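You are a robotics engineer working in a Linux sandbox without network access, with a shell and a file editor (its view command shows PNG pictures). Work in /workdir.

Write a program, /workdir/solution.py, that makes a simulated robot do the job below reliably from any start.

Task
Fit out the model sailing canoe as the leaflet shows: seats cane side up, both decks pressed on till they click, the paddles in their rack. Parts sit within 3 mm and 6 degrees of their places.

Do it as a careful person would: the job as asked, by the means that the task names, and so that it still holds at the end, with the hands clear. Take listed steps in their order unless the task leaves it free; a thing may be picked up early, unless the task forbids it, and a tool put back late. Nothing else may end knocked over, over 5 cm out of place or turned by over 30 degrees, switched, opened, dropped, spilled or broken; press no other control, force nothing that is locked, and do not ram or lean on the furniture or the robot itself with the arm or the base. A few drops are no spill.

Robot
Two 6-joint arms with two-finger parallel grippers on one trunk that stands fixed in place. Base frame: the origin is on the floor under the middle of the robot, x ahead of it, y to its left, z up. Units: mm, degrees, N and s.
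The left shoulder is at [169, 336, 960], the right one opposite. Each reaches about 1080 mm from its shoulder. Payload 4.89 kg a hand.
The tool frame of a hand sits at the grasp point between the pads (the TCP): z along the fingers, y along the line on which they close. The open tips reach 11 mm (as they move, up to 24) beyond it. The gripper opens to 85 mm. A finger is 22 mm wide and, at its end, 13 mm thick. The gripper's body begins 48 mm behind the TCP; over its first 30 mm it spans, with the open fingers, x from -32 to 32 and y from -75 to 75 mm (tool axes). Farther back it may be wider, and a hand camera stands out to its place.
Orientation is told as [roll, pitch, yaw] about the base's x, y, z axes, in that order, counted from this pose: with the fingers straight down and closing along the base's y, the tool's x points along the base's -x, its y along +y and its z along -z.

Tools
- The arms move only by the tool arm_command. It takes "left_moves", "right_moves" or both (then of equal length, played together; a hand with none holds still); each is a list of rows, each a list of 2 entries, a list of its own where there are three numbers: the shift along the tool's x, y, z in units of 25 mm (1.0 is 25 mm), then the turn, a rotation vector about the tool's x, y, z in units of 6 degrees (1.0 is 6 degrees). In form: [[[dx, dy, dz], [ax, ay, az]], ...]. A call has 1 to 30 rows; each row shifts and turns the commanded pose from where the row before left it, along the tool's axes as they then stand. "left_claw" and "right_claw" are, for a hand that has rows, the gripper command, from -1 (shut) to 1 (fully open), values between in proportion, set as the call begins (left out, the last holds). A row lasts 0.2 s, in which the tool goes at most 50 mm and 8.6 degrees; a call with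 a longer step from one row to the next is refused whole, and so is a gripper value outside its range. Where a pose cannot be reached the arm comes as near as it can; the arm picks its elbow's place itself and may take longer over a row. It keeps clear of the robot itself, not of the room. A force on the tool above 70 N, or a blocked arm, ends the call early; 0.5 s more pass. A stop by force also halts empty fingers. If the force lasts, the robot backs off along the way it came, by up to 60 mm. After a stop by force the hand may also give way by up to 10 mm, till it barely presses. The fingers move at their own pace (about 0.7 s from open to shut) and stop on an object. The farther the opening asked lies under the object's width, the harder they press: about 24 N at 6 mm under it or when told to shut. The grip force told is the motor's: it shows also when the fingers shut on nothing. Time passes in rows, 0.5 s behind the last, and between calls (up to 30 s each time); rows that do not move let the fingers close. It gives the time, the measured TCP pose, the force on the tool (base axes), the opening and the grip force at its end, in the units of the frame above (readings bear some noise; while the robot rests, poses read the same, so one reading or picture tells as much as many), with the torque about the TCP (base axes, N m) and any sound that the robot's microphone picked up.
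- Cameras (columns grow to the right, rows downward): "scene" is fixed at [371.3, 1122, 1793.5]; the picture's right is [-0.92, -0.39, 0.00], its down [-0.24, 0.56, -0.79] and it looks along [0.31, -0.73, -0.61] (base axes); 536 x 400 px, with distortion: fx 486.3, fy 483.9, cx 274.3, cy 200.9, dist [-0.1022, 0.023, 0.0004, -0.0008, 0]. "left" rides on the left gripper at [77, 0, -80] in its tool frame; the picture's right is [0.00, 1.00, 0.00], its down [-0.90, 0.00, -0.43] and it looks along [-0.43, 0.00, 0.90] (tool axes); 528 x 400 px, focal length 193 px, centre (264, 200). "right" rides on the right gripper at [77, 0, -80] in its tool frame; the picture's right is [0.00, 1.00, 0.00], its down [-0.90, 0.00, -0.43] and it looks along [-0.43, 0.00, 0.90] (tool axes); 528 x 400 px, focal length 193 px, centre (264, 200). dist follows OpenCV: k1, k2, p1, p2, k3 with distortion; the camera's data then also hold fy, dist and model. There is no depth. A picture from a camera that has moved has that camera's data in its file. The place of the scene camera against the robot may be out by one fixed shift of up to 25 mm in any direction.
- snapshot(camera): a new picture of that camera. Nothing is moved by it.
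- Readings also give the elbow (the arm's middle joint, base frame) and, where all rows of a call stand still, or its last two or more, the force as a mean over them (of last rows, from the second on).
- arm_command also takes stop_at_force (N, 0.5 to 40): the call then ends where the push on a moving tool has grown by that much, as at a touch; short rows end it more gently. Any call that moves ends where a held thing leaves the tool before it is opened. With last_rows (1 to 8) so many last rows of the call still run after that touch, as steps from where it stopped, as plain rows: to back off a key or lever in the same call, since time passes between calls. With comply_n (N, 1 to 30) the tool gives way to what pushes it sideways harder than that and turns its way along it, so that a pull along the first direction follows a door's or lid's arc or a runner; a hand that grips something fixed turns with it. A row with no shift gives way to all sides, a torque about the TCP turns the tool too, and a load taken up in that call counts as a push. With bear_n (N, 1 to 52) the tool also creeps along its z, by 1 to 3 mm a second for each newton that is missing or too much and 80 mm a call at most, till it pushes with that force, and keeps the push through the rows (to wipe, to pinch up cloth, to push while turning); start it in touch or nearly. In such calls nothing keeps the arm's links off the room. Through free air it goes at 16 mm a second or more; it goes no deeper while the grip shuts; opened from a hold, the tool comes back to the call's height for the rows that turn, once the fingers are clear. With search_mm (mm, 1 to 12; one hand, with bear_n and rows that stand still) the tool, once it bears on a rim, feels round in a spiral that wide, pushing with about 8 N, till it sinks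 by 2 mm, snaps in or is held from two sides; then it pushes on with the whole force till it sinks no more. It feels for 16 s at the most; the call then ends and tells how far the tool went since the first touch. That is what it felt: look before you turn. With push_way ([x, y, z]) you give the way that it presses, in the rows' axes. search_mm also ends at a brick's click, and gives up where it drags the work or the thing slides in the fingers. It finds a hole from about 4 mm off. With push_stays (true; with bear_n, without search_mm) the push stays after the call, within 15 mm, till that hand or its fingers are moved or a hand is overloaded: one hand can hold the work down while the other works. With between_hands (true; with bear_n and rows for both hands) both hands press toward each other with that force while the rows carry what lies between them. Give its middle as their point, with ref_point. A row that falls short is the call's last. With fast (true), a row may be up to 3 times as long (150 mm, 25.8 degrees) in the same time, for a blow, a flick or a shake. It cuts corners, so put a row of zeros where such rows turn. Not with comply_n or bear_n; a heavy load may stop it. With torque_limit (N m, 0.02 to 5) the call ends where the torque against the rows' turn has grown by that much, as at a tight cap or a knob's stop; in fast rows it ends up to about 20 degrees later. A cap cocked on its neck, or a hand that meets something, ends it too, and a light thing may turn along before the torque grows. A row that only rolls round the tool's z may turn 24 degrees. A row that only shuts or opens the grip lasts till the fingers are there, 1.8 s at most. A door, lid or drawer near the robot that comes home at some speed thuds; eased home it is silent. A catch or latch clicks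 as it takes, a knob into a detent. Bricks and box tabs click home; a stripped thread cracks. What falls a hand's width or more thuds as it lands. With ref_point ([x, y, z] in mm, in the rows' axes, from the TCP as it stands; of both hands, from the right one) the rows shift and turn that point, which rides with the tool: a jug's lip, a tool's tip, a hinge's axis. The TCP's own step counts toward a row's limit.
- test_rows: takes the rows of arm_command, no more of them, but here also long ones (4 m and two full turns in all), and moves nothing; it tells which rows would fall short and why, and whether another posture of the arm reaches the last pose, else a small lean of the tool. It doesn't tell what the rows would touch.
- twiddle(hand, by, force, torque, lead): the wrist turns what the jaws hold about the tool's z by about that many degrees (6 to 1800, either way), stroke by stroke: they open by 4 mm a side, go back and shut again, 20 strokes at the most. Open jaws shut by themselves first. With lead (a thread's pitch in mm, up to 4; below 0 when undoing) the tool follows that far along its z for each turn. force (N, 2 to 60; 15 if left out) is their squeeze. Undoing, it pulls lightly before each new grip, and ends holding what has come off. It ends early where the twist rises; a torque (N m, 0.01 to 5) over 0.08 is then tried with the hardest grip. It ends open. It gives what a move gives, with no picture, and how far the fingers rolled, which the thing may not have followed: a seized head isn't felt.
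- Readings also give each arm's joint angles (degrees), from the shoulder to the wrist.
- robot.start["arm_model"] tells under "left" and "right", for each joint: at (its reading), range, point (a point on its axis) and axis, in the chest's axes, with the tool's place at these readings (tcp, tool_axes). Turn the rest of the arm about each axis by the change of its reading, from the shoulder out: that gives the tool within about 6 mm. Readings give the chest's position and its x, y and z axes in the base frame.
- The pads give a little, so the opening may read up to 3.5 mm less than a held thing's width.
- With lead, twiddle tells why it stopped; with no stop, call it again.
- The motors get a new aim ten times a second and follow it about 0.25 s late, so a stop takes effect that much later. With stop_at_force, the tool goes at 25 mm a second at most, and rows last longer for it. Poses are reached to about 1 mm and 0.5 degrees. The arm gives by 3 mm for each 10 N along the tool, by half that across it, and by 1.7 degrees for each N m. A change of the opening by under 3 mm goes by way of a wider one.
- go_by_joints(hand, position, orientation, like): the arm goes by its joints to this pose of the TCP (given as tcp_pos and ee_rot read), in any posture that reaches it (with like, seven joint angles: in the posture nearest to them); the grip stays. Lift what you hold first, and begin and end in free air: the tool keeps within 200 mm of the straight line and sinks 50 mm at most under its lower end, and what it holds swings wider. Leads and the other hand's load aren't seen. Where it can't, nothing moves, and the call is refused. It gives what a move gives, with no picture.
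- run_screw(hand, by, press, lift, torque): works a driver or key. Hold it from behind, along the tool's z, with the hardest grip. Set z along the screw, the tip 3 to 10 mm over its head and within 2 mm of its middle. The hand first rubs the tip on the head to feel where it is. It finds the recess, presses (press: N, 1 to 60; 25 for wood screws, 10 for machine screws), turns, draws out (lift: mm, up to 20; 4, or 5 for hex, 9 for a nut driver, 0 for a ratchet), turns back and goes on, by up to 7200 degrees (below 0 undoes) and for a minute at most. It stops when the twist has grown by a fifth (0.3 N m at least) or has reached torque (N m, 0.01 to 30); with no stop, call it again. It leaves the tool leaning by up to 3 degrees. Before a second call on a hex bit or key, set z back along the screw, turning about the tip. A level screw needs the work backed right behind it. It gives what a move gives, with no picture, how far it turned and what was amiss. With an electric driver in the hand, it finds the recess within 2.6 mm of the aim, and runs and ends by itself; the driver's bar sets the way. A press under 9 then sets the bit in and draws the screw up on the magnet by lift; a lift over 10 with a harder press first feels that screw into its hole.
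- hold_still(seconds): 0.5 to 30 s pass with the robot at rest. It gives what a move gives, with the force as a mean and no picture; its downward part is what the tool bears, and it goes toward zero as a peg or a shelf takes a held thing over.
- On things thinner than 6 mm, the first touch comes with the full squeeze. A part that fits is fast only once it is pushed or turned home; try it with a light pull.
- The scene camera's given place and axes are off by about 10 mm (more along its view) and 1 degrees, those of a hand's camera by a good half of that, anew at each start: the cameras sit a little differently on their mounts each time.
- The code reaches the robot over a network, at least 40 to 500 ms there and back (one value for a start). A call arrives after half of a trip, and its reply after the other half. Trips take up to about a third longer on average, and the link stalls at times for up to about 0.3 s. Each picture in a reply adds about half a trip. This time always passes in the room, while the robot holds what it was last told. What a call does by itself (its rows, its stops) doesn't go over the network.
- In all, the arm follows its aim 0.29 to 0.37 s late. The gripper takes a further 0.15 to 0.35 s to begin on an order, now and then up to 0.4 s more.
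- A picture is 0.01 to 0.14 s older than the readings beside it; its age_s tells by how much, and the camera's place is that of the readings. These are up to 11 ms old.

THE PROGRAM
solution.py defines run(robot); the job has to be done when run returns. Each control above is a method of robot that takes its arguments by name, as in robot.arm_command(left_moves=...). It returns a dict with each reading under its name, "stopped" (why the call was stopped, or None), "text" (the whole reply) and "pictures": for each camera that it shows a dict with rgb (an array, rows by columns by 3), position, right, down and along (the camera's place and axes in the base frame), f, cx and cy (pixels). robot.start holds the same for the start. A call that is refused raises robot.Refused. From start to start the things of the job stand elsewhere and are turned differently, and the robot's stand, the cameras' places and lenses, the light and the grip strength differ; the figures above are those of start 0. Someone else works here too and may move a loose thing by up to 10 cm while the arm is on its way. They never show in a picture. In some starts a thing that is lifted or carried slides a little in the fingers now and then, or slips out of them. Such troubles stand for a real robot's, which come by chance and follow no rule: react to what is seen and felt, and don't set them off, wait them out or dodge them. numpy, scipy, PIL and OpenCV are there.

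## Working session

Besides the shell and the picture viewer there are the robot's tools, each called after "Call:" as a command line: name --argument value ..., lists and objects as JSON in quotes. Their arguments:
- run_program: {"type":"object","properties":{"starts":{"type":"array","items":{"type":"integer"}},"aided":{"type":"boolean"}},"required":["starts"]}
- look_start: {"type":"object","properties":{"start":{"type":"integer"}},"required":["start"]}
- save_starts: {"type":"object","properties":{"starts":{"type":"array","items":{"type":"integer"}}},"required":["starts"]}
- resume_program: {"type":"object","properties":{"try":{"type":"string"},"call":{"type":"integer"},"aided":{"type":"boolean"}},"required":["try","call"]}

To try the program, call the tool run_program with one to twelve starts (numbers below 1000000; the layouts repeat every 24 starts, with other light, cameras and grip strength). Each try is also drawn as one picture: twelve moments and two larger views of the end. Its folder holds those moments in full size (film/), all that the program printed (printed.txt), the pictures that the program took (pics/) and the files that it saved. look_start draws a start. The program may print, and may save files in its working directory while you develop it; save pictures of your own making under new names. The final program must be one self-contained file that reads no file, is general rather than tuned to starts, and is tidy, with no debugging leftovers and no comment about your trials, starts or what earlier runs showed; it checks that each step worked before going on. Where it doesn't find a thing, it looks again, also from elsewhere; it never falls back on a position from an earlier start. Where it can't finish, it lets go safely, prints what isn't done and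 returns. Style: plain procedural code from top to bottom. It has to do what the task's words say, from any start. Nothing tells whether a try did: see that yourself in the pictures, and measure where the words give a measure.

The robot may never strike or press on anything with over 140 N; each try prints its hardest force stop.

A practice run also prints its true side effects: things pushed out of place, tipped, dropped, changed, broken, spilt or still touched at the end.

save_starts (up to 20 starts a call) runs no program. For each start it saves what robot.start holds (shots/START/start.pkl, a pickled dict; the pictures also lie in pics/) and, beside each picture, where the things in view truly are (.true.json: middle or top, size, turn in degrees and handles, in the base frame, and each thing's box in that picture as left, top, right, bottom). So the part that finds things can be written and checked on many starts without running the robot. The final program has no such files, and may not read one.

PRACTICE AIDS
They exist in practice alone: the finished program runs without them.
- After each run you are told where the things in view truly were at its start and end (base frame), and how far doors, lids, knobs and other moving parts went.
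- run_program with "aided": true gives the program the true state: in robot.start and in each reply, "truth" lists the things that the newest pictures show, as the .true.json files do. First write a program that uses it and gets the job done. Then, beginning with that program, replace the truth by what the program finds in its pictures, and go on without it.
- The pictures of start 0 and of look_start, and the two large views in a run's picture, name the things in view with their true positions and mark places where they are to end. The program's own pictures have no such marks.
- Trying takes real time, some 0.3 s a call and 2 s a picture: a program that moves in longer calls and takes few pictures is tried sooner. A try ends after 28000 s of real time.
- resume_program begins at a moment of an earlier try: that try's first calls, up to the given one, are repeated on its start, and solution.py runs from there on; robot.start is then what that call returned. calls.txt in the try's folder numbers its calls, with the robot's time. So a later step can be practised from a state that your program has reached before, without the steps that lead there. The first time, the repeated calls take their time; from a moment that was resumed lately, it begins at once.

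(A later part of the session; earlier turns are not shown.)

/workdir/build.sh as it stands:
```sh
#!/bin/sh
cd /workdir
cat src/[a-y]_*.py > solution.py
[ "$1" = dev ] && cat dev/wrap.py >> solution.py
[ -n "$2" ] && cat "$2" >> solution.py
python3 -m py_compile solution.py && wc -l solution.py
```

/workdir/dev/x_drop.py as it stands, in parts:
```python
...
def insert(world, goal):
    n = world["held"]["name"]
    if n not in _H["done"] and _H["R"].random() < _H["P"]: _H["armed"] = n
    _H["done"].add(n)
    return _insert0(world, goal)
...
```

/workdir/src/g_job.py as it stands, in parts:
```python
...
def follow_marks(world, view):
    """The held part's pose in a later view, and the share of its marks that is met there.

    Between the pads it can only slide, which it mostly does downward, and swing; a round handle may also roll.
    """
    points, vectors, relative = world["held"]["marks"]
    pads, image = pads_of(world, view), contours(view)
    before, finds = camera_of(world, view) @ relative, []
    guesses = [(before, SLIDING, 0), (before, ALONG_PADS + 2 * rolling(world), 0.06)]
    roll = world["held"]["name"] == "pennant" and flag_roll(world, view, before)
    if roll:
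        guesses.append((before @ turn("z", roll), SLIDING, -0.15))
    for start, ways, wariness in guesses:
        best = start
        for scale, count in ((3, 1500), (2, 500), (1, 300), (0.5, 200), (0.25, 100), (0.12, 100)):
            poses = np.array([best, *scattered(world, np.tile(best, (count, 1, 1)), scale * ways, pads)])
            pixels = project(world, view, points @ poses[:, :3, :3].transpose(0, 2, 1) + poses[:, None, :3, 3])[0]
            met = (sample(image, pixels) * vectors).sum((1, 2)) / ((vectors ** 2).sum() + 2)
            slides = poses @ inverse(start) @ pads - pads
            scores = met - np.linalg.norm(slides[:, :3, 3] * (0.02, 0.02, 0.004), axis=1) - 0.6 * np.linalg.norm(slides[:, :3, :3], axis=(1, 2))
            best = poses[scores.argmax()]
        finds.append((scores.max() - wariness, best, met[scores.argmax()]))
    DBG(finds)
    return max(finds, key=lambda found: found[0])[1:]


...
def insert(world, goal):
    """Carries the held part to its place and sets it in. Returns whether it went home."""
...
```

View /tmp/a.png

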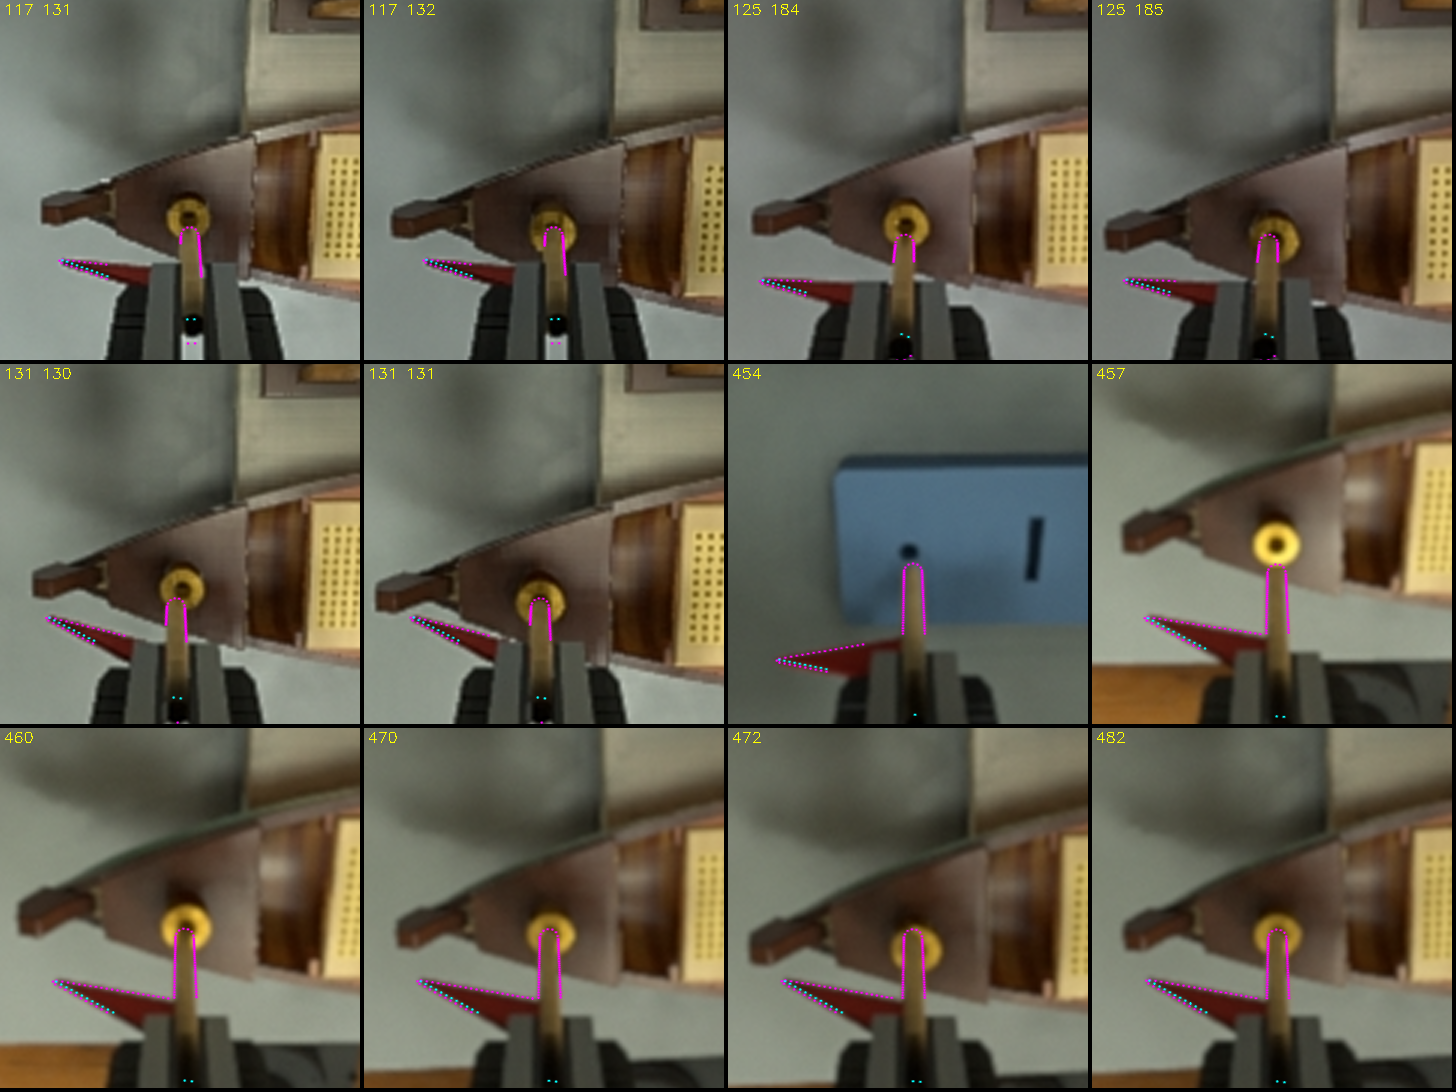

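```bash
cd /workdir && python3 - <<'E'
import sys
sys.path.insert(0,'dev'); from ed import sub
sub('g_job.py',('''    DBG(finds)
''',''))
E
grep -n DBG src/*; cat dev/wrap.py; cat src/d_arms.py
```

```text
# ================= development only
import pickle as _pk, time as _time
np.set_printoptions(precision=1, suppress=True, linewidth=200)
_D = {"n": 0, "t0": _time.time(), "w": None, "truth": None, "seat": np.eye(4)}
_F = open("log.txt", "w")
def _log(*a):
    w = _D["w"]
    print("[%4.0f %4.0f p%d]" % (w["reading"]["time"] if w else 0, _time.time() - _D["t0"], _D["n"]), *a, file=_F, flush=True)
def _wrap(name, after):
    f = globals()[name]
    def g(world, *a, **k):
        _D["w"] = world
        before = {"poses": dict(world["poses"]), "held": world["held"] and dict(world["held"])}
        r = f(world, *a, **k)
        after(world, r, before, *a, **k)
        return r
    globals()[name] = g
def _look(w, v, b, hand):
    v["id"] = _D["n"]
    _pk.dump({"view": {k: (np.uint8(x) if k == "rgb" else x) for k, x in v.items() if k not in ("paints", "free")},
              "world": {k: x for k, x in w.items() if k not in ("robot", "shapes", "reading", "random")}}, open("v%03d.pkl" % _D["n"], "wb"))
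    _D["n"] += 1
_wrap("look", _look)
def _cmd(w, r, b, hand, rows, gap=None, **k):
    R = w["reading"]
    extra = [l[:110] for l in R["text"].split("\n") if l and not l.startswith(("left_", "right_", "chest", "time", "left joints", "right joints"))]
    if extra: _log("   !", hand, [x for x in k if x != "push_way"], extra, "gap", R[hand + "_finger_gap"], R[hand + "_tcp_pos"])
_wrap("command", _cmd)
_wrap("find_near", lambda w, r, b, n, p, v: _log("near", n, r[0][:3, 3], "hd %.0f tilt %.0f" % (heading(r[0]), np.degrees(np.arccos(min(1, r[0][2, 2])))), "moved %.1f/%.1f" % apart(r[0], p), "met %.2f col %.2f" % r[1:], [x.get("id") for x in v][:4]))
_wrap("find_hull", lambda w, r, b, v: _log("hull", r, r and (w["poses"]["hull"][:3, 3], round(heading(w["poses"]["hull"]), 2)), [difference(m, np.eye(4)) for m in w["mount"].values()]))
_wrap("survey", lambda w, r, b: _log("survey: missing", [n for n in w["shapes"] if n not in w["poses"]]))
_wrap("route", lambda w, r, b, h, t, g: r is None and _log("** no route", h, t[:3, 3], tool_of(w, h)[:3, 3]))
_wrap("travel", lambda w, r, b, h, t, g=None: r or _log("** travel failed", h, t[:3, 3], tool_of(w, h)[:3, 3]))
_wrap("find_seated", lambda w, r, b, n, v: _log("seated", n, difference(r[0], nearest_goal(w, n)), "met %.2f col %.2f" % r[1:], [x.get("id") for x in v]))
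def _plan(w, r, b, n, *a):
    _log("plan", n, r and (r["hand"], "cost %.1f w %.0f open %.0f" % (r["cost"], r["width"], r["opening"]), state_of(w, r["hand"], w["poses"][n] @ r["grip"]), "to", state_of(w, r["hand"], r["goal"] @ r["grip"]), "tip %.0f" % np.degrees(np.arccos(min(1, r["goal"][2, 2])))))
_wrap("plan_fitting", _plan); _wrap("plan_shifting", _plan)
_wrap("seems_moved", lambda w, r, b, n, v: r and _log("** seems moved", n))
_wrap("take", lambda w, r, b, n, p, v: _log("take" if r else "** take failed", n, "gap", gap_of(w, p["hand"])))
def _marks(w, r, b, v):
    before, pads = camera_of(w, v) @ w["held"]["marks"][2], pads_of(w, v)
    d = difference(r[0] @ inverse(before) @ pads, pads)
    _D["mark"] = "share %.2f/%d" % (r[1], len(w["held"]["marks"][0])) + (" SLID %s" % d if np.abs(d).max() > 0.3 else "")
_wrap("follow_marks", _marks)
def _grip(w, v, b, spread):
    n = w["held"]["name"]; p = w["poses"][n]
    if v is None: return _log("** grip lost", n, _D["mark"])
    met = fit_edges(w, n, p, [v], CARRIED / 5, reaches=(2,))[1]
    _log("   grip", _D["mark"], "change", difference(w["held"]["pose"], b["held"]["pose"]), "met %.2f" % met)
_wrap("measure_grip", _grip)
def _aim(w, r, b, n):
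    if r is None: return _log("** aim None")
    _D["seat"] = r @ inverse(w["held"]["pose"]); _D["mark"] = ""
    _log("   aim", difference(r, w["poses"]["hull"] @ n))
_wrap("aim", _aim)
_wrap("bear_down", lambda w, r, b, h, f, n: _log("   bear", f, "off", difference(tool_of(w, h), _D["seat"]), "F", w["reading"].get(h + "_mean force") or w["reading"][h + "_ft_force"]))
_wrap("press_home", lambda w, r, b, g: _log("   home" if r else "** not home", _D["mark"]))
_wrap("insert", lambda w, r, b, g: _log("insert" if r else "** insert failed"))
_wrap("set_down", lambda w, r, b, g: r and _log("set down", g[:3, 3]))
_wrap("still_held", lambda w, r, b: b["held"] and not r and _log("** DROPPED", b["held"]["name"], tool_of(w, b["held"]["hand"])[:3, 3]))
def _inp(w, r, b, n, p):
    if n in w["put in"] and not r: _log("** not in place", n, difference(p, nearest_goal(w, n)))
_wrap("in_place", _inp)
_wrap("fit_part", lambda w, r, b, n: _log("=====" if r else "** FAILED", n))
_wrap("weight_on", lambda w, r, b, h: _log("   weight %.2f" % r))
_wrap("find_fallen", lambda w, r, b, n, v: _log("** fallen", n, "found" if n in w["poses"] else "NOT FOUND", n in w["poses"] and (moved(w["poses"][n], w["shapes"][n]["middle"]), w["poses"][n][2, :3].round(2).tolist()), "truth", _D["truth"] and _D["truth"](n)))
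_wrap("stand_upright", lambda w, r, b, n: r and _log("** stood upright", n))
_wrap("right_side_up", lambda w, r, b, n, p, v: r[2, 2] < 0.8 and _log("** side", n, r[2, :3].round(2).tolist(), [cane_shown(w, n, x, v) for x in (r, r @ turn("x", 180))]))
_wrap("plan_dragging", lambda w, r, b, n: _log("** plan drag", n, r and (r["hand"], state_of(w, r["hand"], r["touch"]), r["way"])))
_wrap("drag", lambda w, r, b, n: _log("** drag", n, r))


# ---------------------------------------------------------------- arms

SIDES = {"left": 1, "right": -1}
FINGERS_DOWN = np.diag([-1.0, 1.0, -1.0, 1.0])
STILL = [[0, 0, 0], [0, 0, 0]]
LONGEST_STRETCH = 811.0
LINK_RADIUS = 62.0
SAFE_ROOM = 20.0


def tool_of(world, hand):
    pose = shift(*world["reading"][hand + "_tcp_pos"])
    pose[:3, :3] = Rotation.from_euler("xyz", world["reading"][hand + "_ee_rot"], degrees=True).as_matrix()
    return pose @ FINGERS_DOWN


def gap_of(world, hand):
    return world["reading"][hand + "_finger_gap"]


def command(world, hand, rows, gap=None, **options):
    """One call of the arm. Returns why it was stopped, or None.

    Rows count from the pose that the arm was last told, which it meets only to a millimetre or so;
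    that pose is kept, and drawn toward the readings a little with each call.
    """
    if gap is not None:
        options[hand + "_claw"] = float(np.clip(gap / 42.5 - 1, -1, 1))
    world["reading"] = world["robot"].arm_command(**{hand + "_moves": rows}, **options)
    pose, tool = world["commanded"][hand], tool_of(world, hand)
    for way, angle in rows:
        pose = pose @ shift(*np.multiply(way, 25)) @ spin(np.multiply(angle, 6))
    lost = world["reading"]["stopped"] or "bear_n" in options or apart(tool, pose)[0] > 2.5
    world["commanded"][hand] = nudged(pose, difference(tool, pose) * (1 if lost else 0.25))
    if world["held"]:
        for sound in re.findall("snap|click|pop", "".join(re.findall("heard.*", world["reading"]["text"]))):
            world["held"]["clicked"] = sound != "pop"
    return world["reading"]["stopped"]


def follow(world, hand, poses, gap=None, **options):
    """Takes the tool through the poses, a row for each. Returns whether it got to the last."""
    for first in range(0, len(poses), 29):
        chain = [world["commanded"][hand], *poses[first:first + 29]]
        steps = [inverse(before) @ after for before, after in zip(chain, chain[1:])]
        rows = [[(step[:3, 3] / 25).tolist(), (rotation_vector(step) / 6).tolist()] for step in steps]
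        stopped = command(world, hand, rows + [STILL], gap, **options)
        distance, angle = apart(tool_of(world, hand), chain[-1])
        if stopped or distance > 12 or angle > 2:
            return False
    return True


def glide(world, hand, pose, pace=5.0, gap=None, **options):
    """Moves the tool straight to a pose nearby, by pace mm a row."""
    start = world["commanded"][hand]
    step = difference(pose, start)
    count = int(max(np.linalg.norm(step[:3]), 2 * np.linalg.norm(step[3:])) / pace) + 1
    return follow(world, hand, [nudged(start, step * (row + 1) / count) for row in range(count)], gap, **options)


def settle(world, hand, pose, point):
    """Approaches the pose anew till a point that rides with the tool is right over its place."""
    for attempt in range(10):
        miss = (moved(tool_of(world, hand), point) - moved(pose, point))[:2]
        off = np.abs(miss) > 0.25 + 0.02 * attempt
        if not off.any() or not follow(world, hand, [shift(*-1.5 * np.sign(miss) * off) @ pose, pose]):
            break


def downward(world, hand):
    """The way down, in the tool's axes."""
    return (-tool_of(world, hand)[2, :3]).tolist()


def bear_down(world, hand, force, floor):
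    """Lets the tool sink till it bears with that force or has come down to the height floor."""
    for _ in range(8):
        before = tool_of(world, hand)[2, 3]
        stopped = command(world, hand, [STILL] * 10, bear_n=force, push_way=downward(world, hand))
        if stopped or not floor < tool_of(world, hand)[2, 3] < before - 0.5:
            break


def weight_on(world, hand):
    command(world, hand, [STILL] * 10)
    return -world["reading"][hand + "_mean force"][2]


def posture(world, hand, poses):
    """For tool poses: the arm's stretch, its swivel at the shoulder, the wrist's roll, and points along its links."""
    base = world["chest"] + (60, 420 * SIDES[hand], 0)
    along = poses[:, :3, 2]
    wrist = poses[:, :3, 3] - 242 * along - base
    swivel = np.arctan2(wrist[:, 1], wrist[:, 0]) + SIDES[hand] * np.arcsin(134 / np.maximum(np.hypot(wrist[:, 0], wrist[:, 1]), 140))
    across = np.c_[-np.sin(swivel), np.cos(swivel), 0 * swivel]
    ahead = unit(np.cross(along, across))
    knuckle = wrist - 100 * ahead
    forearm = knuckle + 134 * SIDES[hand] * across
    stretch = np.linalg.norm(forearm, axis=1, keepdims=True)
    elbow = 0.52 * forearm + np.cross(unit(forearm), across) * np.sqrt(np.maximum(425 ** 2 - (0.52 * stretch) ** 2, 0))
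    roll = np.arctan2(-(poses[:, :3, 1] * ahead).sum(1), (poses[:, :3, 1] * np.cross(ahead, along)).sum(1))
    links = [a + (b - a) * share for a, b, count in ((wrist + 45 * along, knuckle, 1), (wrist, knuckle, 2), (knuckle, forearm, 3), (forearm, elbow, 8))
             for share in np.arange(count) / count]
    return stretch[:, 0], np.degrees(swivel), np.degrees(roll), base + np.stack(links, 1)


def strain(world, hand, poses):
    """How near the poses are to the limits of the arm: 0 where they are easy, infinite out of reach."""
    stretch, _, roll, _ = posture(world, hand, poses)
    lean = np.degrees(np.arccos(np.clip(-poses[:, 2, 2], -1, 1)))
    cost = (np.maximum(stretch - 760, 0) / 40) ** 2 + (np.maximum(np.abs(roll) - 110, 0) / 60) ** 2 + (lean / 60) ** 2
    return np.where((stretch < LONGEST_STRETCH) & (stretch > 230) & (np.abs(roll) < 170) & (lean < 68), cost, np.inf)


def obstacles_of(points):
    """The points, highest first, and a tree to search those that stand tall."""
    points = np.float32(points[np.argsort(-points[:, 2])])
    return np.ascontiguousarray(points.T), cKDTree(points[points[:, 2] > TABLE_HEIGHT + 30])


def obstacles(world, ignore=(), cloud="coarse cloud"):
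    clouds = [moved(pose, world["shapes"][name][cloud]) for name, pose in world["poses"].items() if name not in ignore]
    return obstacles_of(np.vstack([np.zeros((0, 3)), *clouds]))


@functools.lru_cache(maxsize=None)
def hand_boxes(gap):
    """The boxes of a hand, with a margin round all but the fingers."""
    middles, halves = gripper_boxes(gap)
    return np.float32(middles), np.float32(halves + 2.0 * (middles[:, 2:] < -20) + 3.0 * (middles[:, 2:] < -70))


def lowest(poses, gap, load=None):
    """The height of the lowest corner of the hand or its load, at each tool pose."""
    middles, halves = hand_boxes(gap)
    heights = (poses[:, 2, :3] @ middles.T - np.abs(poses[:, 2, :3]) @ halves.T).min(1)
    return np.minimum(poses[:, 2, 3] + heights, bottom_of(load[0], poses @ load[1]) if load else np.inf)


def arm_room(world, hand, poses, scene):
    """How far the links of the arm keep from the obstacles and the table, at each tool pose."""
    links = posture(world, hand, poses)[3]
    return np.minimum(scene[1].query(links, distance_upper_bound=LINK_RADIUS + 50)[0], links[..., 2] - world["table"]).min(1) - LINK_RADIUS


def within(points, low, high):
    """Which of the points, given as rows of x, y and z, lie in a box."""
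    return ((points > np.float32(low)[:, None]) & (points < np.float32(high)[:, None])).all(0)


def hand_room(pose, gap, scene, load=None, room=35.0):
    """How far a hand and its load, a shape and its pose in the tool, keep from the obstacles; no more than room."""
    points = scene[0][:, scene[0][2] > lowest(pose[None], gap, load)[0] - room]
    points = np.float32(pose[:3, :3].T) @ (points - np.float32(pose[:3, 3:]))
    if load:
        corners = moved(load[1], load[0]["corners"])
        near = points[:, within(points, corners.min(0) - room, corners.max(0) + room)].T
        room = min(room, -depth_in(load[0], moved(inverse(load[1]), near)).max(initial=-room))
    middles, halves = hand_boxes(gap)
    for group in (middles[:, 2] > -20, (middles[:, 2] <= -20) & (middles[:, 2] > -70), middles[:, 2] <= -70):
        near = points[:, within(points, (middles - halves)[group].min(0) - room, (middles + halves)[group].max(0) + room)]
        beyond = np.maximum(np.abs(near - middles[group, :, None]) - halves[group, :, None], 0)
        room = min(room, np.sqrt((beyond ** 2).sum(1).min(initial=room ** 2)))
    return room


def open_room(world, hand, poses, gap, scene, load=None):
    """The room that the arm's links have, and that the hand has above whatever may lie about on the table."""
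    return np.minimum(arm_room(world, hand, poses, scene), np.maximum(lowest(poses, gap, load) - world["table"] - 25, 2))


def poses_of(states):
    """Tool poses for rows of x, y, z, lean about x and y, and yaw."""
    states = np.array(states, float).reshape(-1, 6)
    poses = np.tile(np.eye(4), (len(states), 1, 1))
    poses[:, :3, 3] = states[:, :3]
    poses[:, :3, :3] = (Rotation.from_rotvec(states[:, 3:] * (1, 1, 0), degrees=True)
                        * Rotation.from_rotvec(states[:, 3:] * (0, 0, 1), degrees=True)).as_matrix()
    return poses @ FINGERS_DOWN


def state_of(world, hand, pose):
    """The row for a tool pose; its yaw counts as the wrist turns, so that paths between rows pass no stop."""
    lean = unit(np.array([pose[1, 2], -pose[0, 2], 0])) * np.degrees(np.arccos(np.clip(-pose[2, 2], -1, 1)))
    yaw = heading(spin(-lean) @ pose @ FINGERS_DOWN)
    _, swivel, roll, _ = posture(world, hand, pose[None])
    return np.r_[pose[:3, 3], lean[:2], yaw + 360 * np.round((swivel[0] + roll[0] - yaw) / 360)]


def detours(world, start, end):
    """Corner points of paths from start to end, the plain and low ones first."""
    yield [start, end]
    random = world["random"]
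    for attempt in range(1000):
        wildness = min(attempt / 100, random.uniform(0.3, 2))
        top = max(start[2], end[2]) + random.uniform(-10, min(10 + (4 if world["held"] else 12) * attempt, 250))
        halves = []
        for one, other in ((start, end), (end, start)):
            corner = one + (other - one) * random.uniform(0, min(0.2 + wildness, 0.6)) * (attempt > 8)
            corner[:2] += wildness * np.array([-abs(random.normal(0, 120)), random.normal(0, 60)])
            corner[2] = one[2] + (top - one[2]) * (1 if attempt % 3 == 0 else random.uniform(0.4, 1))
            corner[4] -= min(wildness, 1) * random.uniform(0, 25)
            upward = [one + np.eye(6)[2] * (corner[2] - one[2]) * random.uniform(0.2, 1)] if attempt > 30 and random.random() < 0.6 else []
            halves.append([one, *upward, corner])
        yield halves[0] + halves[1][::-1]


def route(world, hand, target, gap):
    """Poses, a row apart, that lead to the target within reach and clear of everything; None if none is found."""
    ends = np.array([tool_of(world, hand), target])
    load = load_of(world, hand)
    scene = obstacles(world, [world["held"]["name"]] if load else [])
    at_start, at_end = np.minimum(open_room(world, hand, ends, gap, scene, load), [hand_room(pose, gap, scene, load) for pose in ends])
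    for attempt, corners in enumerate(detours(world, *(state_of(world, hand, pose) for pose in ends))):
        counts = [int(max(np.linalg.norm((b - a)[:3]) / 5, np.linalg.norm((b - a)[3:]) / 1.3)) + 1 for a, b in zip(corners, corners[1:])]
        poses = poses_of(np.vstack([np.linspace(a, b, count + 1)[1:] for a, b, count in zip(corners, corners[1:], counts)]))
        steps = np.arange(len(poses))
        needed = np.clip(np.minimum(at_start + 0.6 * steps, at_end + 0.6 * steps[::-1]) - 2.5, 0.5, max(SAFE_ROOM - attempt / 15, 6))
        rooms = open_room(world, hand, poses, gap, scene, load)
        if (rooms < needed).any() or not np.isfinite(strain(world, hand, poses[2:])).all():
            continue
        for index in world["random"].permutation(steps[::2]):
            rooms[index] = hand_room(poses[index], gap, scene, load, min(rooms[index], 35))
            if rooms[index] < needed[index]:
                break
        else:
            return paced(poses, rooms, np.cumsum(counts) - 1)
    return None


def paced(poses, rooms, corners):
    """Thins out a path so that the arm goes the faster the more room it has, and slows down for the corners."""
    rows, index = [], -1
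    for corner in corners:
        while index < corner:
            stride = int(np.clip(rooms[max(index, 0):index + 8].min() / 4, 1, 7))
            while apart(poses[min(index + stride, corner)], poses[max(index, 0)])[1] > (6.6 if index >= 0 else 4):
                stride -= 1
            index = min(index + min(stride, max(3, (corner - index + 1) // 2)), corner)
            rows.append(poses[index])
    return rows


def load_of(world, hand):
    held = world["held"]
    return (world["shapes"][held["name"]], held["pose"]) if held and held["hand"] == hand else None


def parking(hand):
    return shift(400, 600 * SIDES[hand], 1080) @ FINGERS_DOWN


def go(world, hand, target, gap=None):
    """Takes a hand to the target through free air; where no path leads there, it first rises a little."""
    path = route(world, hand, target, gap or gap_of(world, hand))
    if path is None and tool_of(world, hand)[2, 3] < world["table"] + 260:
        glide(world, hand, shift(z=25) @ world["commanded"][hand], 3, stop_at_force=5)
        path = route(world, hand, target, gap or gap_of(world, hand))
    return path is not None and follow(world, hand, path, gap)


def travel(world, hand, target, gap=None):
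    """Takes a hand to the target, with the other one out of the way. Returns whether it arrived."""
    other = "right" if hand == "left" else "left"
    parked = apart(tool_of(world, other), parking(other))[0] < 60 or go(world, other, parking(other))
    return parked and go(world, hand, target, gap)
```

```bash
cd /workdir && sed 's/_H\["R"\].random() < _H\["P"\]/_H["R"].random() < {"pennant": 1.0, "mast": 0.5}.get(n, 0.25 * (n in PADDLES))/' dev/x_drop.py > dev/x_drop2.py && diff dev/x_drop.py dev/x_drop2.py; cp solution.py old/solution_033.py; ./build.sh dev dev/x_drop2.py
```

```text
21c21
<     if n not in _H["done"] and _H["R"].random() < _H["P"]: _H["armed"] = n
---
>     if n not in _H["done"] and _H["R"].random() < {"pennant": 1.0, "mast": 0.5}.get(n, 0.25 * (n in PADDLES)): _H["armed"] = n
2103 solution.py
```

Call:
run_program --starts '[138,139,100,101,102,103,104,105,106,107,108,120]' --aided true

```text
start 138: the program ran to its end; ended at 2809 s after 946 calls; force stops 0; side effects: none; picture: runs/034_start138/film.png
truly, at the start (base frame, mm): short seat middle [801.0, 442.0, 744.0], turned -109.0 degrees; carrying yoke middle [904.0, 241.0, 760.0], turned -96.0 degrees; long seat middle [898.0, 184.0, 760.0], turned -96.0 degrees; mast thwart middle [957.0, 378.0, 755.0], turned -39.0 degrees; floor board middle [841.0, 14.0, 744.0], turned 101.0 degrees; mast middle [876.0, -203.0, 838.0], turned -68.0 degrees; pennant middle [952.0, -391.0, 783.0], turned 112.0 degrees; paddle middle [913.0, -294.0, 811.0], turned 22.0 degrees; paddle middle [928.0, -332.0, 811.0], turned 22.0 degrees; bow deck middle [652.0, -382.0, 752.0], turned -139.0 degrees; stern deck middle [931.0, -22.0, 752.0], turned -75.0 degrees;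 parts rest middle [909.0, 286.0, 748.0], turned -96.0 degrees; canoe hull middle [722.0, 10.0, 789.0], turned -90.0 degrees
truly, at the end (base frame, mm): short seat middle [698.0, 122.0, 813.0], turned -90.0 degrees; carrying yoke middle [698.0, 10.0, 813.0], turned -90.0 degrees; long seat middle [698.0, -48.0, 813.0], turned -90.0 degrees; mast thwart middle [697.0, -108.0, 813.0], turned -90.0 degrees; floor board middle [698.0, 10.0, 784.0], turned -90.0 degrees; mast middle [856.0, -89.0, 743.0], turned -60.0 degrees; pennant middle [950.0, -391.0, 783.0], turned 112.0 degrees; paddle middle [779.0, 58.0, 826.0], turned -90.0 degrees; paddle middle [780.0, 122.0, 826.0], turned -90.0 degrees; bow deck middle [698.0, -169.0, 826.0], turned -90.0 degrees; stern deck middle [698.0, 189.0, 826.0], turned -90.0 degrees
Not fitted: mast, pennant

start 139: the program ran to its end; ended at 2642 s after 1062 calls; force stops 0; side effects: none; picture: runs/034_start139/film.png
truly, at the start (base frame, mm): short seat middle [824.0, 308.0, 757.0], turned -133.0 degrees; carrying yoke middle [873.0, 182.0, 760.0], turned -83.0 degrees; long seat middle [879.0, 125.0, 760.0], turned -83.0 degrees; mast thwart middle [854.0, 65.0, 744.0], turned -119.0 degrees; floor board middle [930.0, -125.0, 744.0], turned -20.0 degrees; mast middle [858.0, -267.0, 838.0], turned -78.0 degrees; pennant middle [899.0, -465.0, 783.0], turned 102.0 degrees; paddle middle [878.0, -363.0, 811.0], turned 11.0 degrees; paddle middle [886.0, -403.0, 811.0], turned 11.0 degrees; bow deck middle [660.0, -345.0, 752.0], turned -21.0 degrees; stern deck middle [987.0, 366.0, 752.0], turned -144.0 degrees; parts block middle [879.0, -365.0, 751.0], turned -79.0 degrees; wooden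 triangle middle [804.0, -575.0, 748.0], turned -42.0 degrees; canoe hull middle [722.0, -40.0, 789.0], turned -90.0 degrees; wooden circle middle [750.0, -690.0, 748.0], turned -90.0 degrees
truly, at the end (base frame, mm): short seat middle [698.0, 72.0, 813.0], turned -90.0 degrees; carrying yoke middle [698.0, -40.0, 813.0], turned -90.0 degrees; long seat middle [698.0, -98.0, 813.0], turned -90.0 degrees; mast thwart middle [698.0, -157.0, 813.0], turned -90.0 degrees; floor board middle [698.0, -39.0, 784.0], turned -90.0 degrees; mast middle [698.0, -104.0, 872.0], turned -91.0 degrees; pennant middle [712.0, 128.0, 860.0], turned 147.0 degrees; paddle middle [778.0, 8.0, 826.0], turned 90.0 degrees; paddle middle [780.0, 72.0, 826.0], turned 90.0 degrees; bow deck middle [698.0, -219.0, 826.0], turned -91.0 degrees; stern deck middle [698.0, 139.0, 826.0], turned -90.0 degrees
The canoe is fitted out.

start 100: the program ran to its end; ended at 1741 s after 678 calls; force stops 0; side effects: none; picture: runs/034_start100/film.png
truly, at the start (base frame, mm): short seat middle [830.0, 384.0, 744.0], turned 102.0 degrees; carrying yoke middle [930.0, 274.0, 760.0], turned -77.0 degrees; long seat middle [942.0, 218.0, 760.0], turned -77.0 degrees; mast thwart middle [759.0, 385.0, 744.0], turned -7.0 degrees; floor board middle [911.0, 37.0, 744.0], turned -93.0 degrees; mast middle [947.0, -204.0, 838.0], turned -96.0 degrees; pennant middle [925.0, -405.0, 783.0], turned 84.0 degrees; paddle middle [936.0, -302.0, 811.0], turned -6.0 degrees; paddle middle [932.0, -343.0, 811.0], turned -6.0 degrees; bow deck middle [769.0, -314.0, 752.0], turned -176.0 degrees; stern deck middle [666.0, 313.0, 752.0], turned -119.0 degrees; parts rest middle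 [920.0, 318.0, 748.0], turned -77.0 degrees; wooden circle middle [750.0, -640.0, 748.0], turned -90.0 degrees
truly, at the end (base frame, mm): short seat middle [698.0, 122.0, 813.0], turned 90.0 degrees; carrying yoke middle [698.0, 10.0, 813.0], turned -90.0 degrees; long seat middle [698.0, -48.0, 813.0], turned -90.0 degrees; mast thwart middle [697.0, -107.0, 813.0], turned 90.0 degrees; floor board middle [698.0, 9.0, 784.0], turned -90.0 degrees; mast middle [697.0, -54.0, 872.0], turned -90.0 degrees; pennant middle [698.0, 203.0, 860.0], turned -90.0 degrees; paddle middle [777.0, 58.0, 826.0], turned 90.0 degrees; paddle middle [782.0, 122.0, 826.0], turned 90.0 degrees; bow deck middle [697.0, -169.0, 826.0], turned -90.0 degrees; stern deck middle [698.0, 189.0, 826.0], turned -90.0 degrees
The canoe is fitted out.

start 101: the program ran to its end; ended at 1255 s after 474 calls; force stops 0; side effects: canoe mast on the floor; picture: runs/034_start101/film.png
truly, at the start (base frame, mm): short seat middle [963.0, 315.0, 747.0], turned 136.0 degrees; carrying yoke middle [896.0, 224.0, 760.0], turned -90.0 degrees; long seat middle [896.0, 166.0, 760.0], turned -90.0 degrees; mast thwart middle [976.0, 170.0, 744.0], turned -170.0 degrees; floor board middle [926.0, 12.0, 744.0], turned -28.0 degrees; mast middle [844.0, -159.0, 838.0], turned -89.0 degrees; pennant middle [850.0, -361.0, 783.0], turned 91.0 degrees; paddle middle [847.0, -257.0, 811.0], turned 1.0 degrees; paddle middle [848.0, -298.0, 811.0], turned 1.0 degrees; bow deck middle [720.0, -306.0, 752.0], turned -60.0 degrees; stern deck middle [797.0, 388.0, 752.0], turned -23.0 degrees; parts block middle [847.0, -259.0, 751.0], turned -89.0 degrees; canoe hull middle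 [722.0, 10.0, 789.0], turned -90.0 degrees; parts rest middle [895.0, 269.0, 748.0], turned -90.0 degrees
truly, at the end (base frame, mm): short seat middle [698.0, 122.0, 813.0], turned 89.0 degrees; carrying yoke middle [698.0, 11.0, 813.0], turned -90.0 degrees; long seat middle [697.0, -48.0, 813.0], turned -90.0 degrees; mast thwart middle [697.0, -108.0, 813.0], turned -89.0 degrees; floor board middle [698.0, 10.0, 784.0], turned -90.0 degrees; mast middle [205.0, -142.0, 43.0], turned 49.0 degrees; pennant middle [849.0, -362.0, 783.0], turned 91.0 degrees; paddle middle [778.0, 58.0, 826.0], turned -90.0 degrees; paddle middle [779.0, 122.0, 826.0], turned 90.0 degrees; bow deck middle [697.0, -169.0, 826.0], turned -90.0 degrees; stern deck middle [698.0, 189.0, 826.0], turned -90.0 degrees
Not fitted: mast, pennant

start 102: the program ran to its end; ended at 1599 s after 438 calls; force stops 0; side effects: none; picture: runs/034_start102/film.png
truly, at the start (base frame, mm): short seat middle [854.0, 385.0, 748.0], turned -163.0 degrees; carrying yoke middle [876.0, 196.0, 760.0], turned -100.0 degrees; long seat middle [866.0, 139.0, 760.0], turned -100.0 degrees; mast thwart middle [850.0, 26.0, 744.0], turned -101.0 degrees; floor board middle [1006.0, -345.0, 744.0], turned 56.0 degrees; mast middle [897.0, -240.0, 838.0], turned -90.0 degrees; pennant middle [899.0, -442.0, 783.0], turned 90.0 degrees; paddle middle [898.0, -338.0, 811.0], turned 0.0 degrees; paddle middle [898.0, -379.0, 811.0], turned 0.0 degrees; bow deck middle [703.0, -349.0, 752.0], turned 121.0 degrees; stern deck middle [655.0, 268.0, 752.0], turned -16.0 degrees; canoe hull middle [722.0, -40.0, 789.0], turned -90.0 degrees; parts block middle [898.0, -340.0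, 751.0], turned -90.0 degrees
truly, at the end (base frame, mm): short seat middle [854.0, 385.0, 748.0], turned -163.0 degrees; carrying yoke middle [876.0, 196.0, 760.0], turned -100.0 degrees; long seat middle [866.0, 139.0, 760.0], turned -100.0 degrees; mast thwart middle [850.0, 26.0, 744.0], turned -101.0 degrees; floor board middle [974.0, -316.0, 744.0], turned 91.0 degrees; mast middle [899.0, -240.0, 838.0], turned -89.0 degrees; pennant middle [899.0, -442.0, 783.0], turned 90.0 degrees; paddle middle [898.0, -338.0, 811.0], turned 0.0 degrees; paddle middle [899.0, -379.0, 811.0], turned 0.0 degrees; bow deck middle [703.0, -349.0, 752.0], turned 121.0 degrees; stern deck middle [655.0, 268.0, 752.0], turned -16.0 degrees
Not fitted: floor board, short seat, yoke, long seat, mast thwart, bow deck, stern deck, aft paddle, fore paddle, mast, pennant

start 103: the program ran to its end; ended at 3040 s after 1099 calls; force stops 0; side effects: none; picture: runs/034_start103/film.png
truly, at the start (base frame, mm): short seat middle [844.0, 404.0, 744.0], turned 123.0 degrees; carrying yoke middle [885.0, 178.0, 760.0], turned -82.0 degrees; long seat middle [893.0, 120.0, 760.0], turned -82.0 degrees; mast thwart middle [818.0, 290.0, 753.0], turned -73.0 degrees; floor board middle [897.0, -60.0, 744.0], turned 59.0 degrees; mast middle [886.0, -225.0, 838.0], turned -89.0 degrees; pennant middle [891.0, -427.0, 783.0], turned 91.0 degrees; paddle middle [888.0, -323.0, 811.0], turned 1.0 degrees; paddle middle [889.0, -364.0, 811.0], turned 1.0 degrees; bow deck middle [1012.0, -441.0, 752.0], turned -120.0 degrees; stern deck middle [700.0, 294.0, 752.0], turned -109.0 degrees
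truly, at the end (base frame, mm): short seat middle [698.0, 72.0, 813.0], turned 90.0 degrees; carrying yoke middle [698.0, -40.0, 813.0], turned -90.0 degrees; long seat middle [698.0, -98.0, 813.0], turned -90.0 degrees; mast thwart middle [698.0, -158.0, 813.0], turned -90.0 degrees; floor board middle [698.0, -40.0, 784.0], turned 90.0 degrees; mast middle [698.0, -104.0, 872.0], turned -90.0 degrees; paddle middle [780.0, 8.0, 826.0], turned -90.0 degrees; paddle middle [782.0, 72.0, 826.0], turned 90.0 degrees; bow deck middle [698.0, -219.0, 826.0], turned -90.0 degrees; stern deck middle [698.0, 139.0, 826.0], turned -90.0 degrees
Not fitted: pennant

start 104: the program ran to its end; ended at 1838 s after 648 calls; force stops 0; side effects: none; picture: runs/034_start104/film.png
truly, at the start (base frame, mm): short seat middle [846.0, 274.0, 748.0], turned -101.0 degrees; carrying yoke middle [913.0, 233.0, 760.0], turned -82.0 degrees; long seat middle [921.0, 175.0, 760.0], turned -82.0 degrees; mast thwart middle [777.0, 366.0, 744.0], turned -14.0 degrees; floor board middle [906.0, 12.0, 744.0], turned -114.0 degrees; mast middle [846.0, -251.0, 838.0], turned -89.0 degrees; pennant middle [850.0, -453.0, 783.0], turned 91.0 degrees; paddle middle [848.0, -349.0, 811.0], turned 1.0 degrees; paddle middle [849.0, -390.0, 811.0], turned 1.0 degrees; bow deck middle [709.0, -345.0, 752.0], turned -99.0 degrees; stern deck middle [692.0, 331.0, 752.0], turned -141.0 degrees; parts rest middle [907.0, 278.0, 748.0], turned -82.0 degrees
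truly, at the end (base frame, mm): short seat middle [698.0, 72.0, 813.0], turned -89.0 degrees; carrying yoke middle [697.0, -40.0, 813.0], turned -90.0 degrees; long seat middle [698.0, -98.0, 813.0], turned -90.0 degrees; mast thwart middle [698.0, -157.0, 813.0], turned -90.0 degrees; floor board middle [698.0, -39.0, 784.0], turned -90.0 degrees; mast middle [698.0, -104.0, 872.0], turned -90.0 degrees; pennant middle [697.0, 154.0, 860.0], turned -89.0 degrees; paddle middle [781.0, 8.0, 826.0], turned -90.0 degrees; paddle middle [781.0, 73.0, 826.0], turned 90.0 degrees; bow deck middle [698.0, -219.0, 826.0], turned -90.0 degrees; stern deck middle [697.0, 139.0, 826.0], turned -90.0 degrees
The canoe is fitted out.

start 105: the program ran to its end; ended at 2054 s after 699 calls; force stops 0; side effects: none; picture: runs/034_start105/film.png
truly, at the start (base frame, mm): short seat middle [832.0, 386.0, 757.0], turned 88.0 degrees; carrying yoke middle [882.0, 295.0, 760.0], turned -81.0 degrees; long seat middle [891.0, 238.0, 760.0], turned -81.0 degrees; mast thwart middle [718.0, 353.0, 744.0], turned -163.0 degrees; floor board middle [892.0, 113.0, 744.0], turned 50.0 degrees; mast middle [859.0, -84.0, 838.0], turned -84.0 degrees; pennant middle [880.0, -285.0, 783.0], turned 96.0 degrees; paddle middle [869.0, -181.0, 811.0], turned 6.0 degrees; paddle middle [873.0, -222.0, 811.0], turned 6.0 degrees; bow deck middle [757.0, -274.0, 752.0], turned -25.0 degrees; stern deck middle [740.0, 467.0, 752.0], turned 165.0 degrees; parts block middle [870.0, -184.0, 751.0], turned -84.0 degrees; canoe hull middle [722.0, 60.0, 789.0], turned -90.0 degrees; wooden triangle middle [804.0, -475.0, 748.0], turned -42.0 degrees
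truly, at the end (base frame, mm): short seat middle [698.0, 172.0, 813.0], turned 90.0 degrees; carrying yoke middle [698.0, 60.0, 813.0], turned -90.0 degrees; long seat middle [698.0, 2.0, 813.0], turned -90.0 degrees; mast thwart middle [698.0, -58.0, 813.0], turned 90.0 degrees; floor board middle [698.0, 60.0, 784.0], turned -90.0 degrees; mast middle [858.0, -84.0, 838.0], turned -84.0 degrees; pennant middle [877.0, -286.0, 783.0], turned 95.0 degrees; paddle middle [858.0, 80.0, 743.0], turned 180.0 degrees; paddle middle [780.0, 172.0, 826.0], turned 90.0 degrees; bow deck middle [698.0, -119.0, 826.0], turned -92.0 degrees; stern deck middle [698.0, 239.0, 826.0], turned -90.0 degrees
Not fitted: fore paddle, mast, pennant

start 106: the program ran to its end; ended at 2880 s after 963 calls; force stops 0; side effects: none; picture: runs/034_start106/film.png
truly, at the start (base frame, mm): short seat middle [682.0, 375.0, 744.0], turned -160.0 degrees; carrying yoke middle [910.0, 309.0, 760.0], turned -81.0 degrees; long seat middle [920.0, 252.0, 760.0], turned -81.0 degrees; mast thwart middle [985.0, 208.0, 744.0], turned -65.0 degrees; floor board middle [896.0, 21.0, 744.0], turned 38.0 degrees; mast middle [897.0, -150.0, 838.0], turned -96.0 degrees; pennant middle [876.0, -351.0, 783.0], turned 84.0 degrees; paddle middle [887.0, -248.0, 811.0], turned -6.0 degrees; paddle middle [882.0, -289.0, 811.0], turned -6.0 degrees; bow deck middle [995.0, -98.0, 752.0], turned -157.0 degrees; stern deck middle [884.0, 149.0, 752.0], turned -110.0 degrees; canoe hull middle [722.0, 60.0, 789.0], turned -90.0 degrees; wooden circle middle [750.0, -590.0, 748.0], turned -90.0 degrees; parts rest middle [903.0, 354.0, 748.0], turned -81.0 degrees
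truly, at the end (base frame, mm): short seat middle [698.0, 172.0, 813.0], turned -90.0 degrees; carrying yoke middle [698.0, 60.0, 813.0], turned -90.0 degrees; long seat middle [698.0, 2.0, 813.0], turned -90.0 degrees; mast thwart middle [698.0, -58.0, 813.0], turned -90.0 degrees; floor board middle [698.0, 60.0, 784.0], turned 90.0 degrees; mast middle [697.0, -4.0, 872.0], turned -89.0 degrees; pennant middle [757.0, 30.0, 760.0], turned 3.0 degrees; paddle middle [780.0, 108.0, 826.0], turned -90.0 degrees; paddle middle [780.0, 172.0, 826.0], turned -90.0 degrees; bow deck middle [698.0, -119.0, 826.0], turned -90.0 degrees; stern deck middle [698.0, 239.0, 826.0], turned -90.0 degrees
Not fitted: pennant

start 107: the program ran to its end; ended at 1165 s after 491 calls; force stops 0; side effects: none; picture: runs/034_start107/film.png
truly, at the start (base frame, mm): short seat middle [824.0, 422.0, 755.0], turned 133.0 degrees; carrying yoke middle [882.0, 274.0, 760.0], turned -83.0 degrees; long seat middle [889.0, 217.0, 760.0], turned -83.0 degrees; mast thwart middle [980.0, 395.0, 744.0], turned 39.0 degrees; floor board middle [891.0, 32.0, 744.0], turned -91.0 degrees; mast middle [901.0, -193.0, 838.0], turned -93.0 degrees; pennant middle [891.0, -394.0, 783.0], turned 87.0 degrees; paddle middle [896.0, -290.0, 811.0], turned -3.0 degrees; paddle middle [894.0, -331.0, 811.0], turned -3.0 degrees; bow deck middle [850.0, -133.0, 752.0], turned 179.0 degrees; stern deck middle [712.0, 300.0, 752.0], turned 11.0 degrees; canoe hull middle [722.0, 10.0, 789.0], turned -90.0 degrees
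truly, at the end (base frame, mm): short seat middle [698.0, 122.0, 813.0], turned 90.0 degrees; carrying yoke middle [698.0, 10.0, 813.0], turned -90.0 degrees; long seat middle [698.0, -48.0, 813.0], turned -90.0 degrees; mast thwart middle [698.0, -107.0, 813.0], turned 90.0 degrees; floor board middle [698.0, 10.0, 784.0], turned -90.0 degrees; mast middle [697.0, -54.0, 872.0], turned -90.0 degrees; pennant middle [698.0, 204.0, 860.0], turned -90.0 degrees; paddle middle [781.0, 58.0, 826.0], turned -90.0 degrees; paddle middle [779.0, 122.0, 826.0], turned 90.0 degrees; bow deck middle [698.0, -169.0, 826.0], turned -90.0 degrees; stern deck middle [698.0, 189.0, 826.0], turned -90.0 degrees
The canoe is fitted out.

start 108: the program ran to its end; ended at 1377 s after 591 calls; force stops 0; side effects: none; picture: runs/034_start108/film.png
truly, at the start (base frame, mm): short seat middle [920.0, 241.0, 760.0], turned -108.0 degrees; carrying yoke middle [959.0, 134.0, 760.0], turned -75.0 degrees; long seat middle [975.0, 78.0, 760.0], turned -75.0 degrees; mast thwart middle [941.0, 332.0, 744.0], turned 100.0 degrees; floor board middle [918.0, -179.0, 744.0], turned -34.0 degrees; mast middle [887.0, -320.0, 838.0], turned -75.0 degrees; pennant middle [940.0, -515.0, 783.0], turned 105.0 degrees; paddle middle [912.0, -415.0, 811.0], turned 15.0 degrees; paddle middle [923.0, -454.0, 811.0], turned 15.0 degrees; bow deck middle [684.0, -393.0, 752.0], turned -70.0 degrees; stern deck middle [714.0, 253.0, 752.0], turned -53.0 degrees; canoe hull middle [722.0, -90.0, 789.0], turned -90.0 degrees
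truly, at the end (base frame, mm): short seat middle [698.0, 22.0, 813.0], turned -90.0 degrees; carrying yoke middle [697.0, -90.0, 813.0], turned -90.0 degrees; long seat middle [698.0, -148.0, 813.0], turned -90.0 degrees; mast thwart middle [698.0, -208.0, 813.0], turned 90.0 degrees; floor board middle [698.0, -89.0, 784.0], turned 90.0 degrees; mast middle [699.0, -154.0, 872.0], turned -90.0 degrees; pennant middle [698.0, 103.0, 860.0], turned -89.0 degrees; paddle middle [779.0, -42.0, 826.0], turned -90.0 degrees; paddle middle [778.0, 22.0, 826.0], turned 90.0 degrees; bow deck middle [698.0, -269.0, 826.0], turned -89.0 degrees; stern deck middle [698.0, 89.0, 826.0], turned -90.0 degrees
The canoe is fitted out.

start 120: the program ran to its end; ended at 1723 s after 628 calls; force stops 0; side effects: none; picture: runs/034_start120/film.png
truly, at the start (base frame, mm): short seat middle [967.0, 407.0, 748.0], turned -2.0 degrees; carrying yoke middle [918.0, 244.0, 760.0], turned -91.0 degrees; long seat middle [916.0, 186.0, 760.0], turned -91.0 degrees; mast thwart middle [828.0, 408.0, 744.0], turned 172.0 degrees; floor board middle [937.0, -67.0, 744.0], turned -46.0 degrees; mast middle [904.0, -250.0, 838.0], turned -73.0 degrees; pennant middle [962.0, -443.0, 783.0], turned 107.0 degrees; paddle middle [932.0, -344.0, 811.0], turned 17.0 degrees; paddle middle [944.0, -383.0, 811.0], turned 17.0 degrees; bow deck middle [749.0, -311.0, 752.0], turned -83.0 degrees; stern deck middle [737.0, 325.0, 752.0], turned -76.0 degrees; canoe hull middle [772.0, 10.0, 789.0], turned -90.0 degrees
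truly, at the end (base frame, mm): short seat middle [747.0, 122.0, 813.0], turned -90.0 degrees; carrying yoke middle [748.0, 10.0, 813.0], turned -90.0 degrees; long seat middle [748.0, -48.0, 813.0], turned -90.0 degrees; mast thwart middle [748.0, -107.0, 813.0], turned 90.0 degrees; floor board middle [748.0, 10.0, 784.0], turned -90.0 degrees; mast middle [746.0, -54.0, 872.0], turned -88.0 degrees; pennant middle [747.0, 203.0, 860.0], turned -86.0 degrees; paddle middle [830.0, 58.0, 826.0], turned 90.0 degrees; paddle middle [828.0, 122.0, 826.0], turned 90.0 degrees; bow deck middle [748.0, -169.0, 826.0], turned -90.0 degrees; stern deck middle [748.0, 189.0, 826.0], turned -90.0 degrees
The canoe is fitted out.
```

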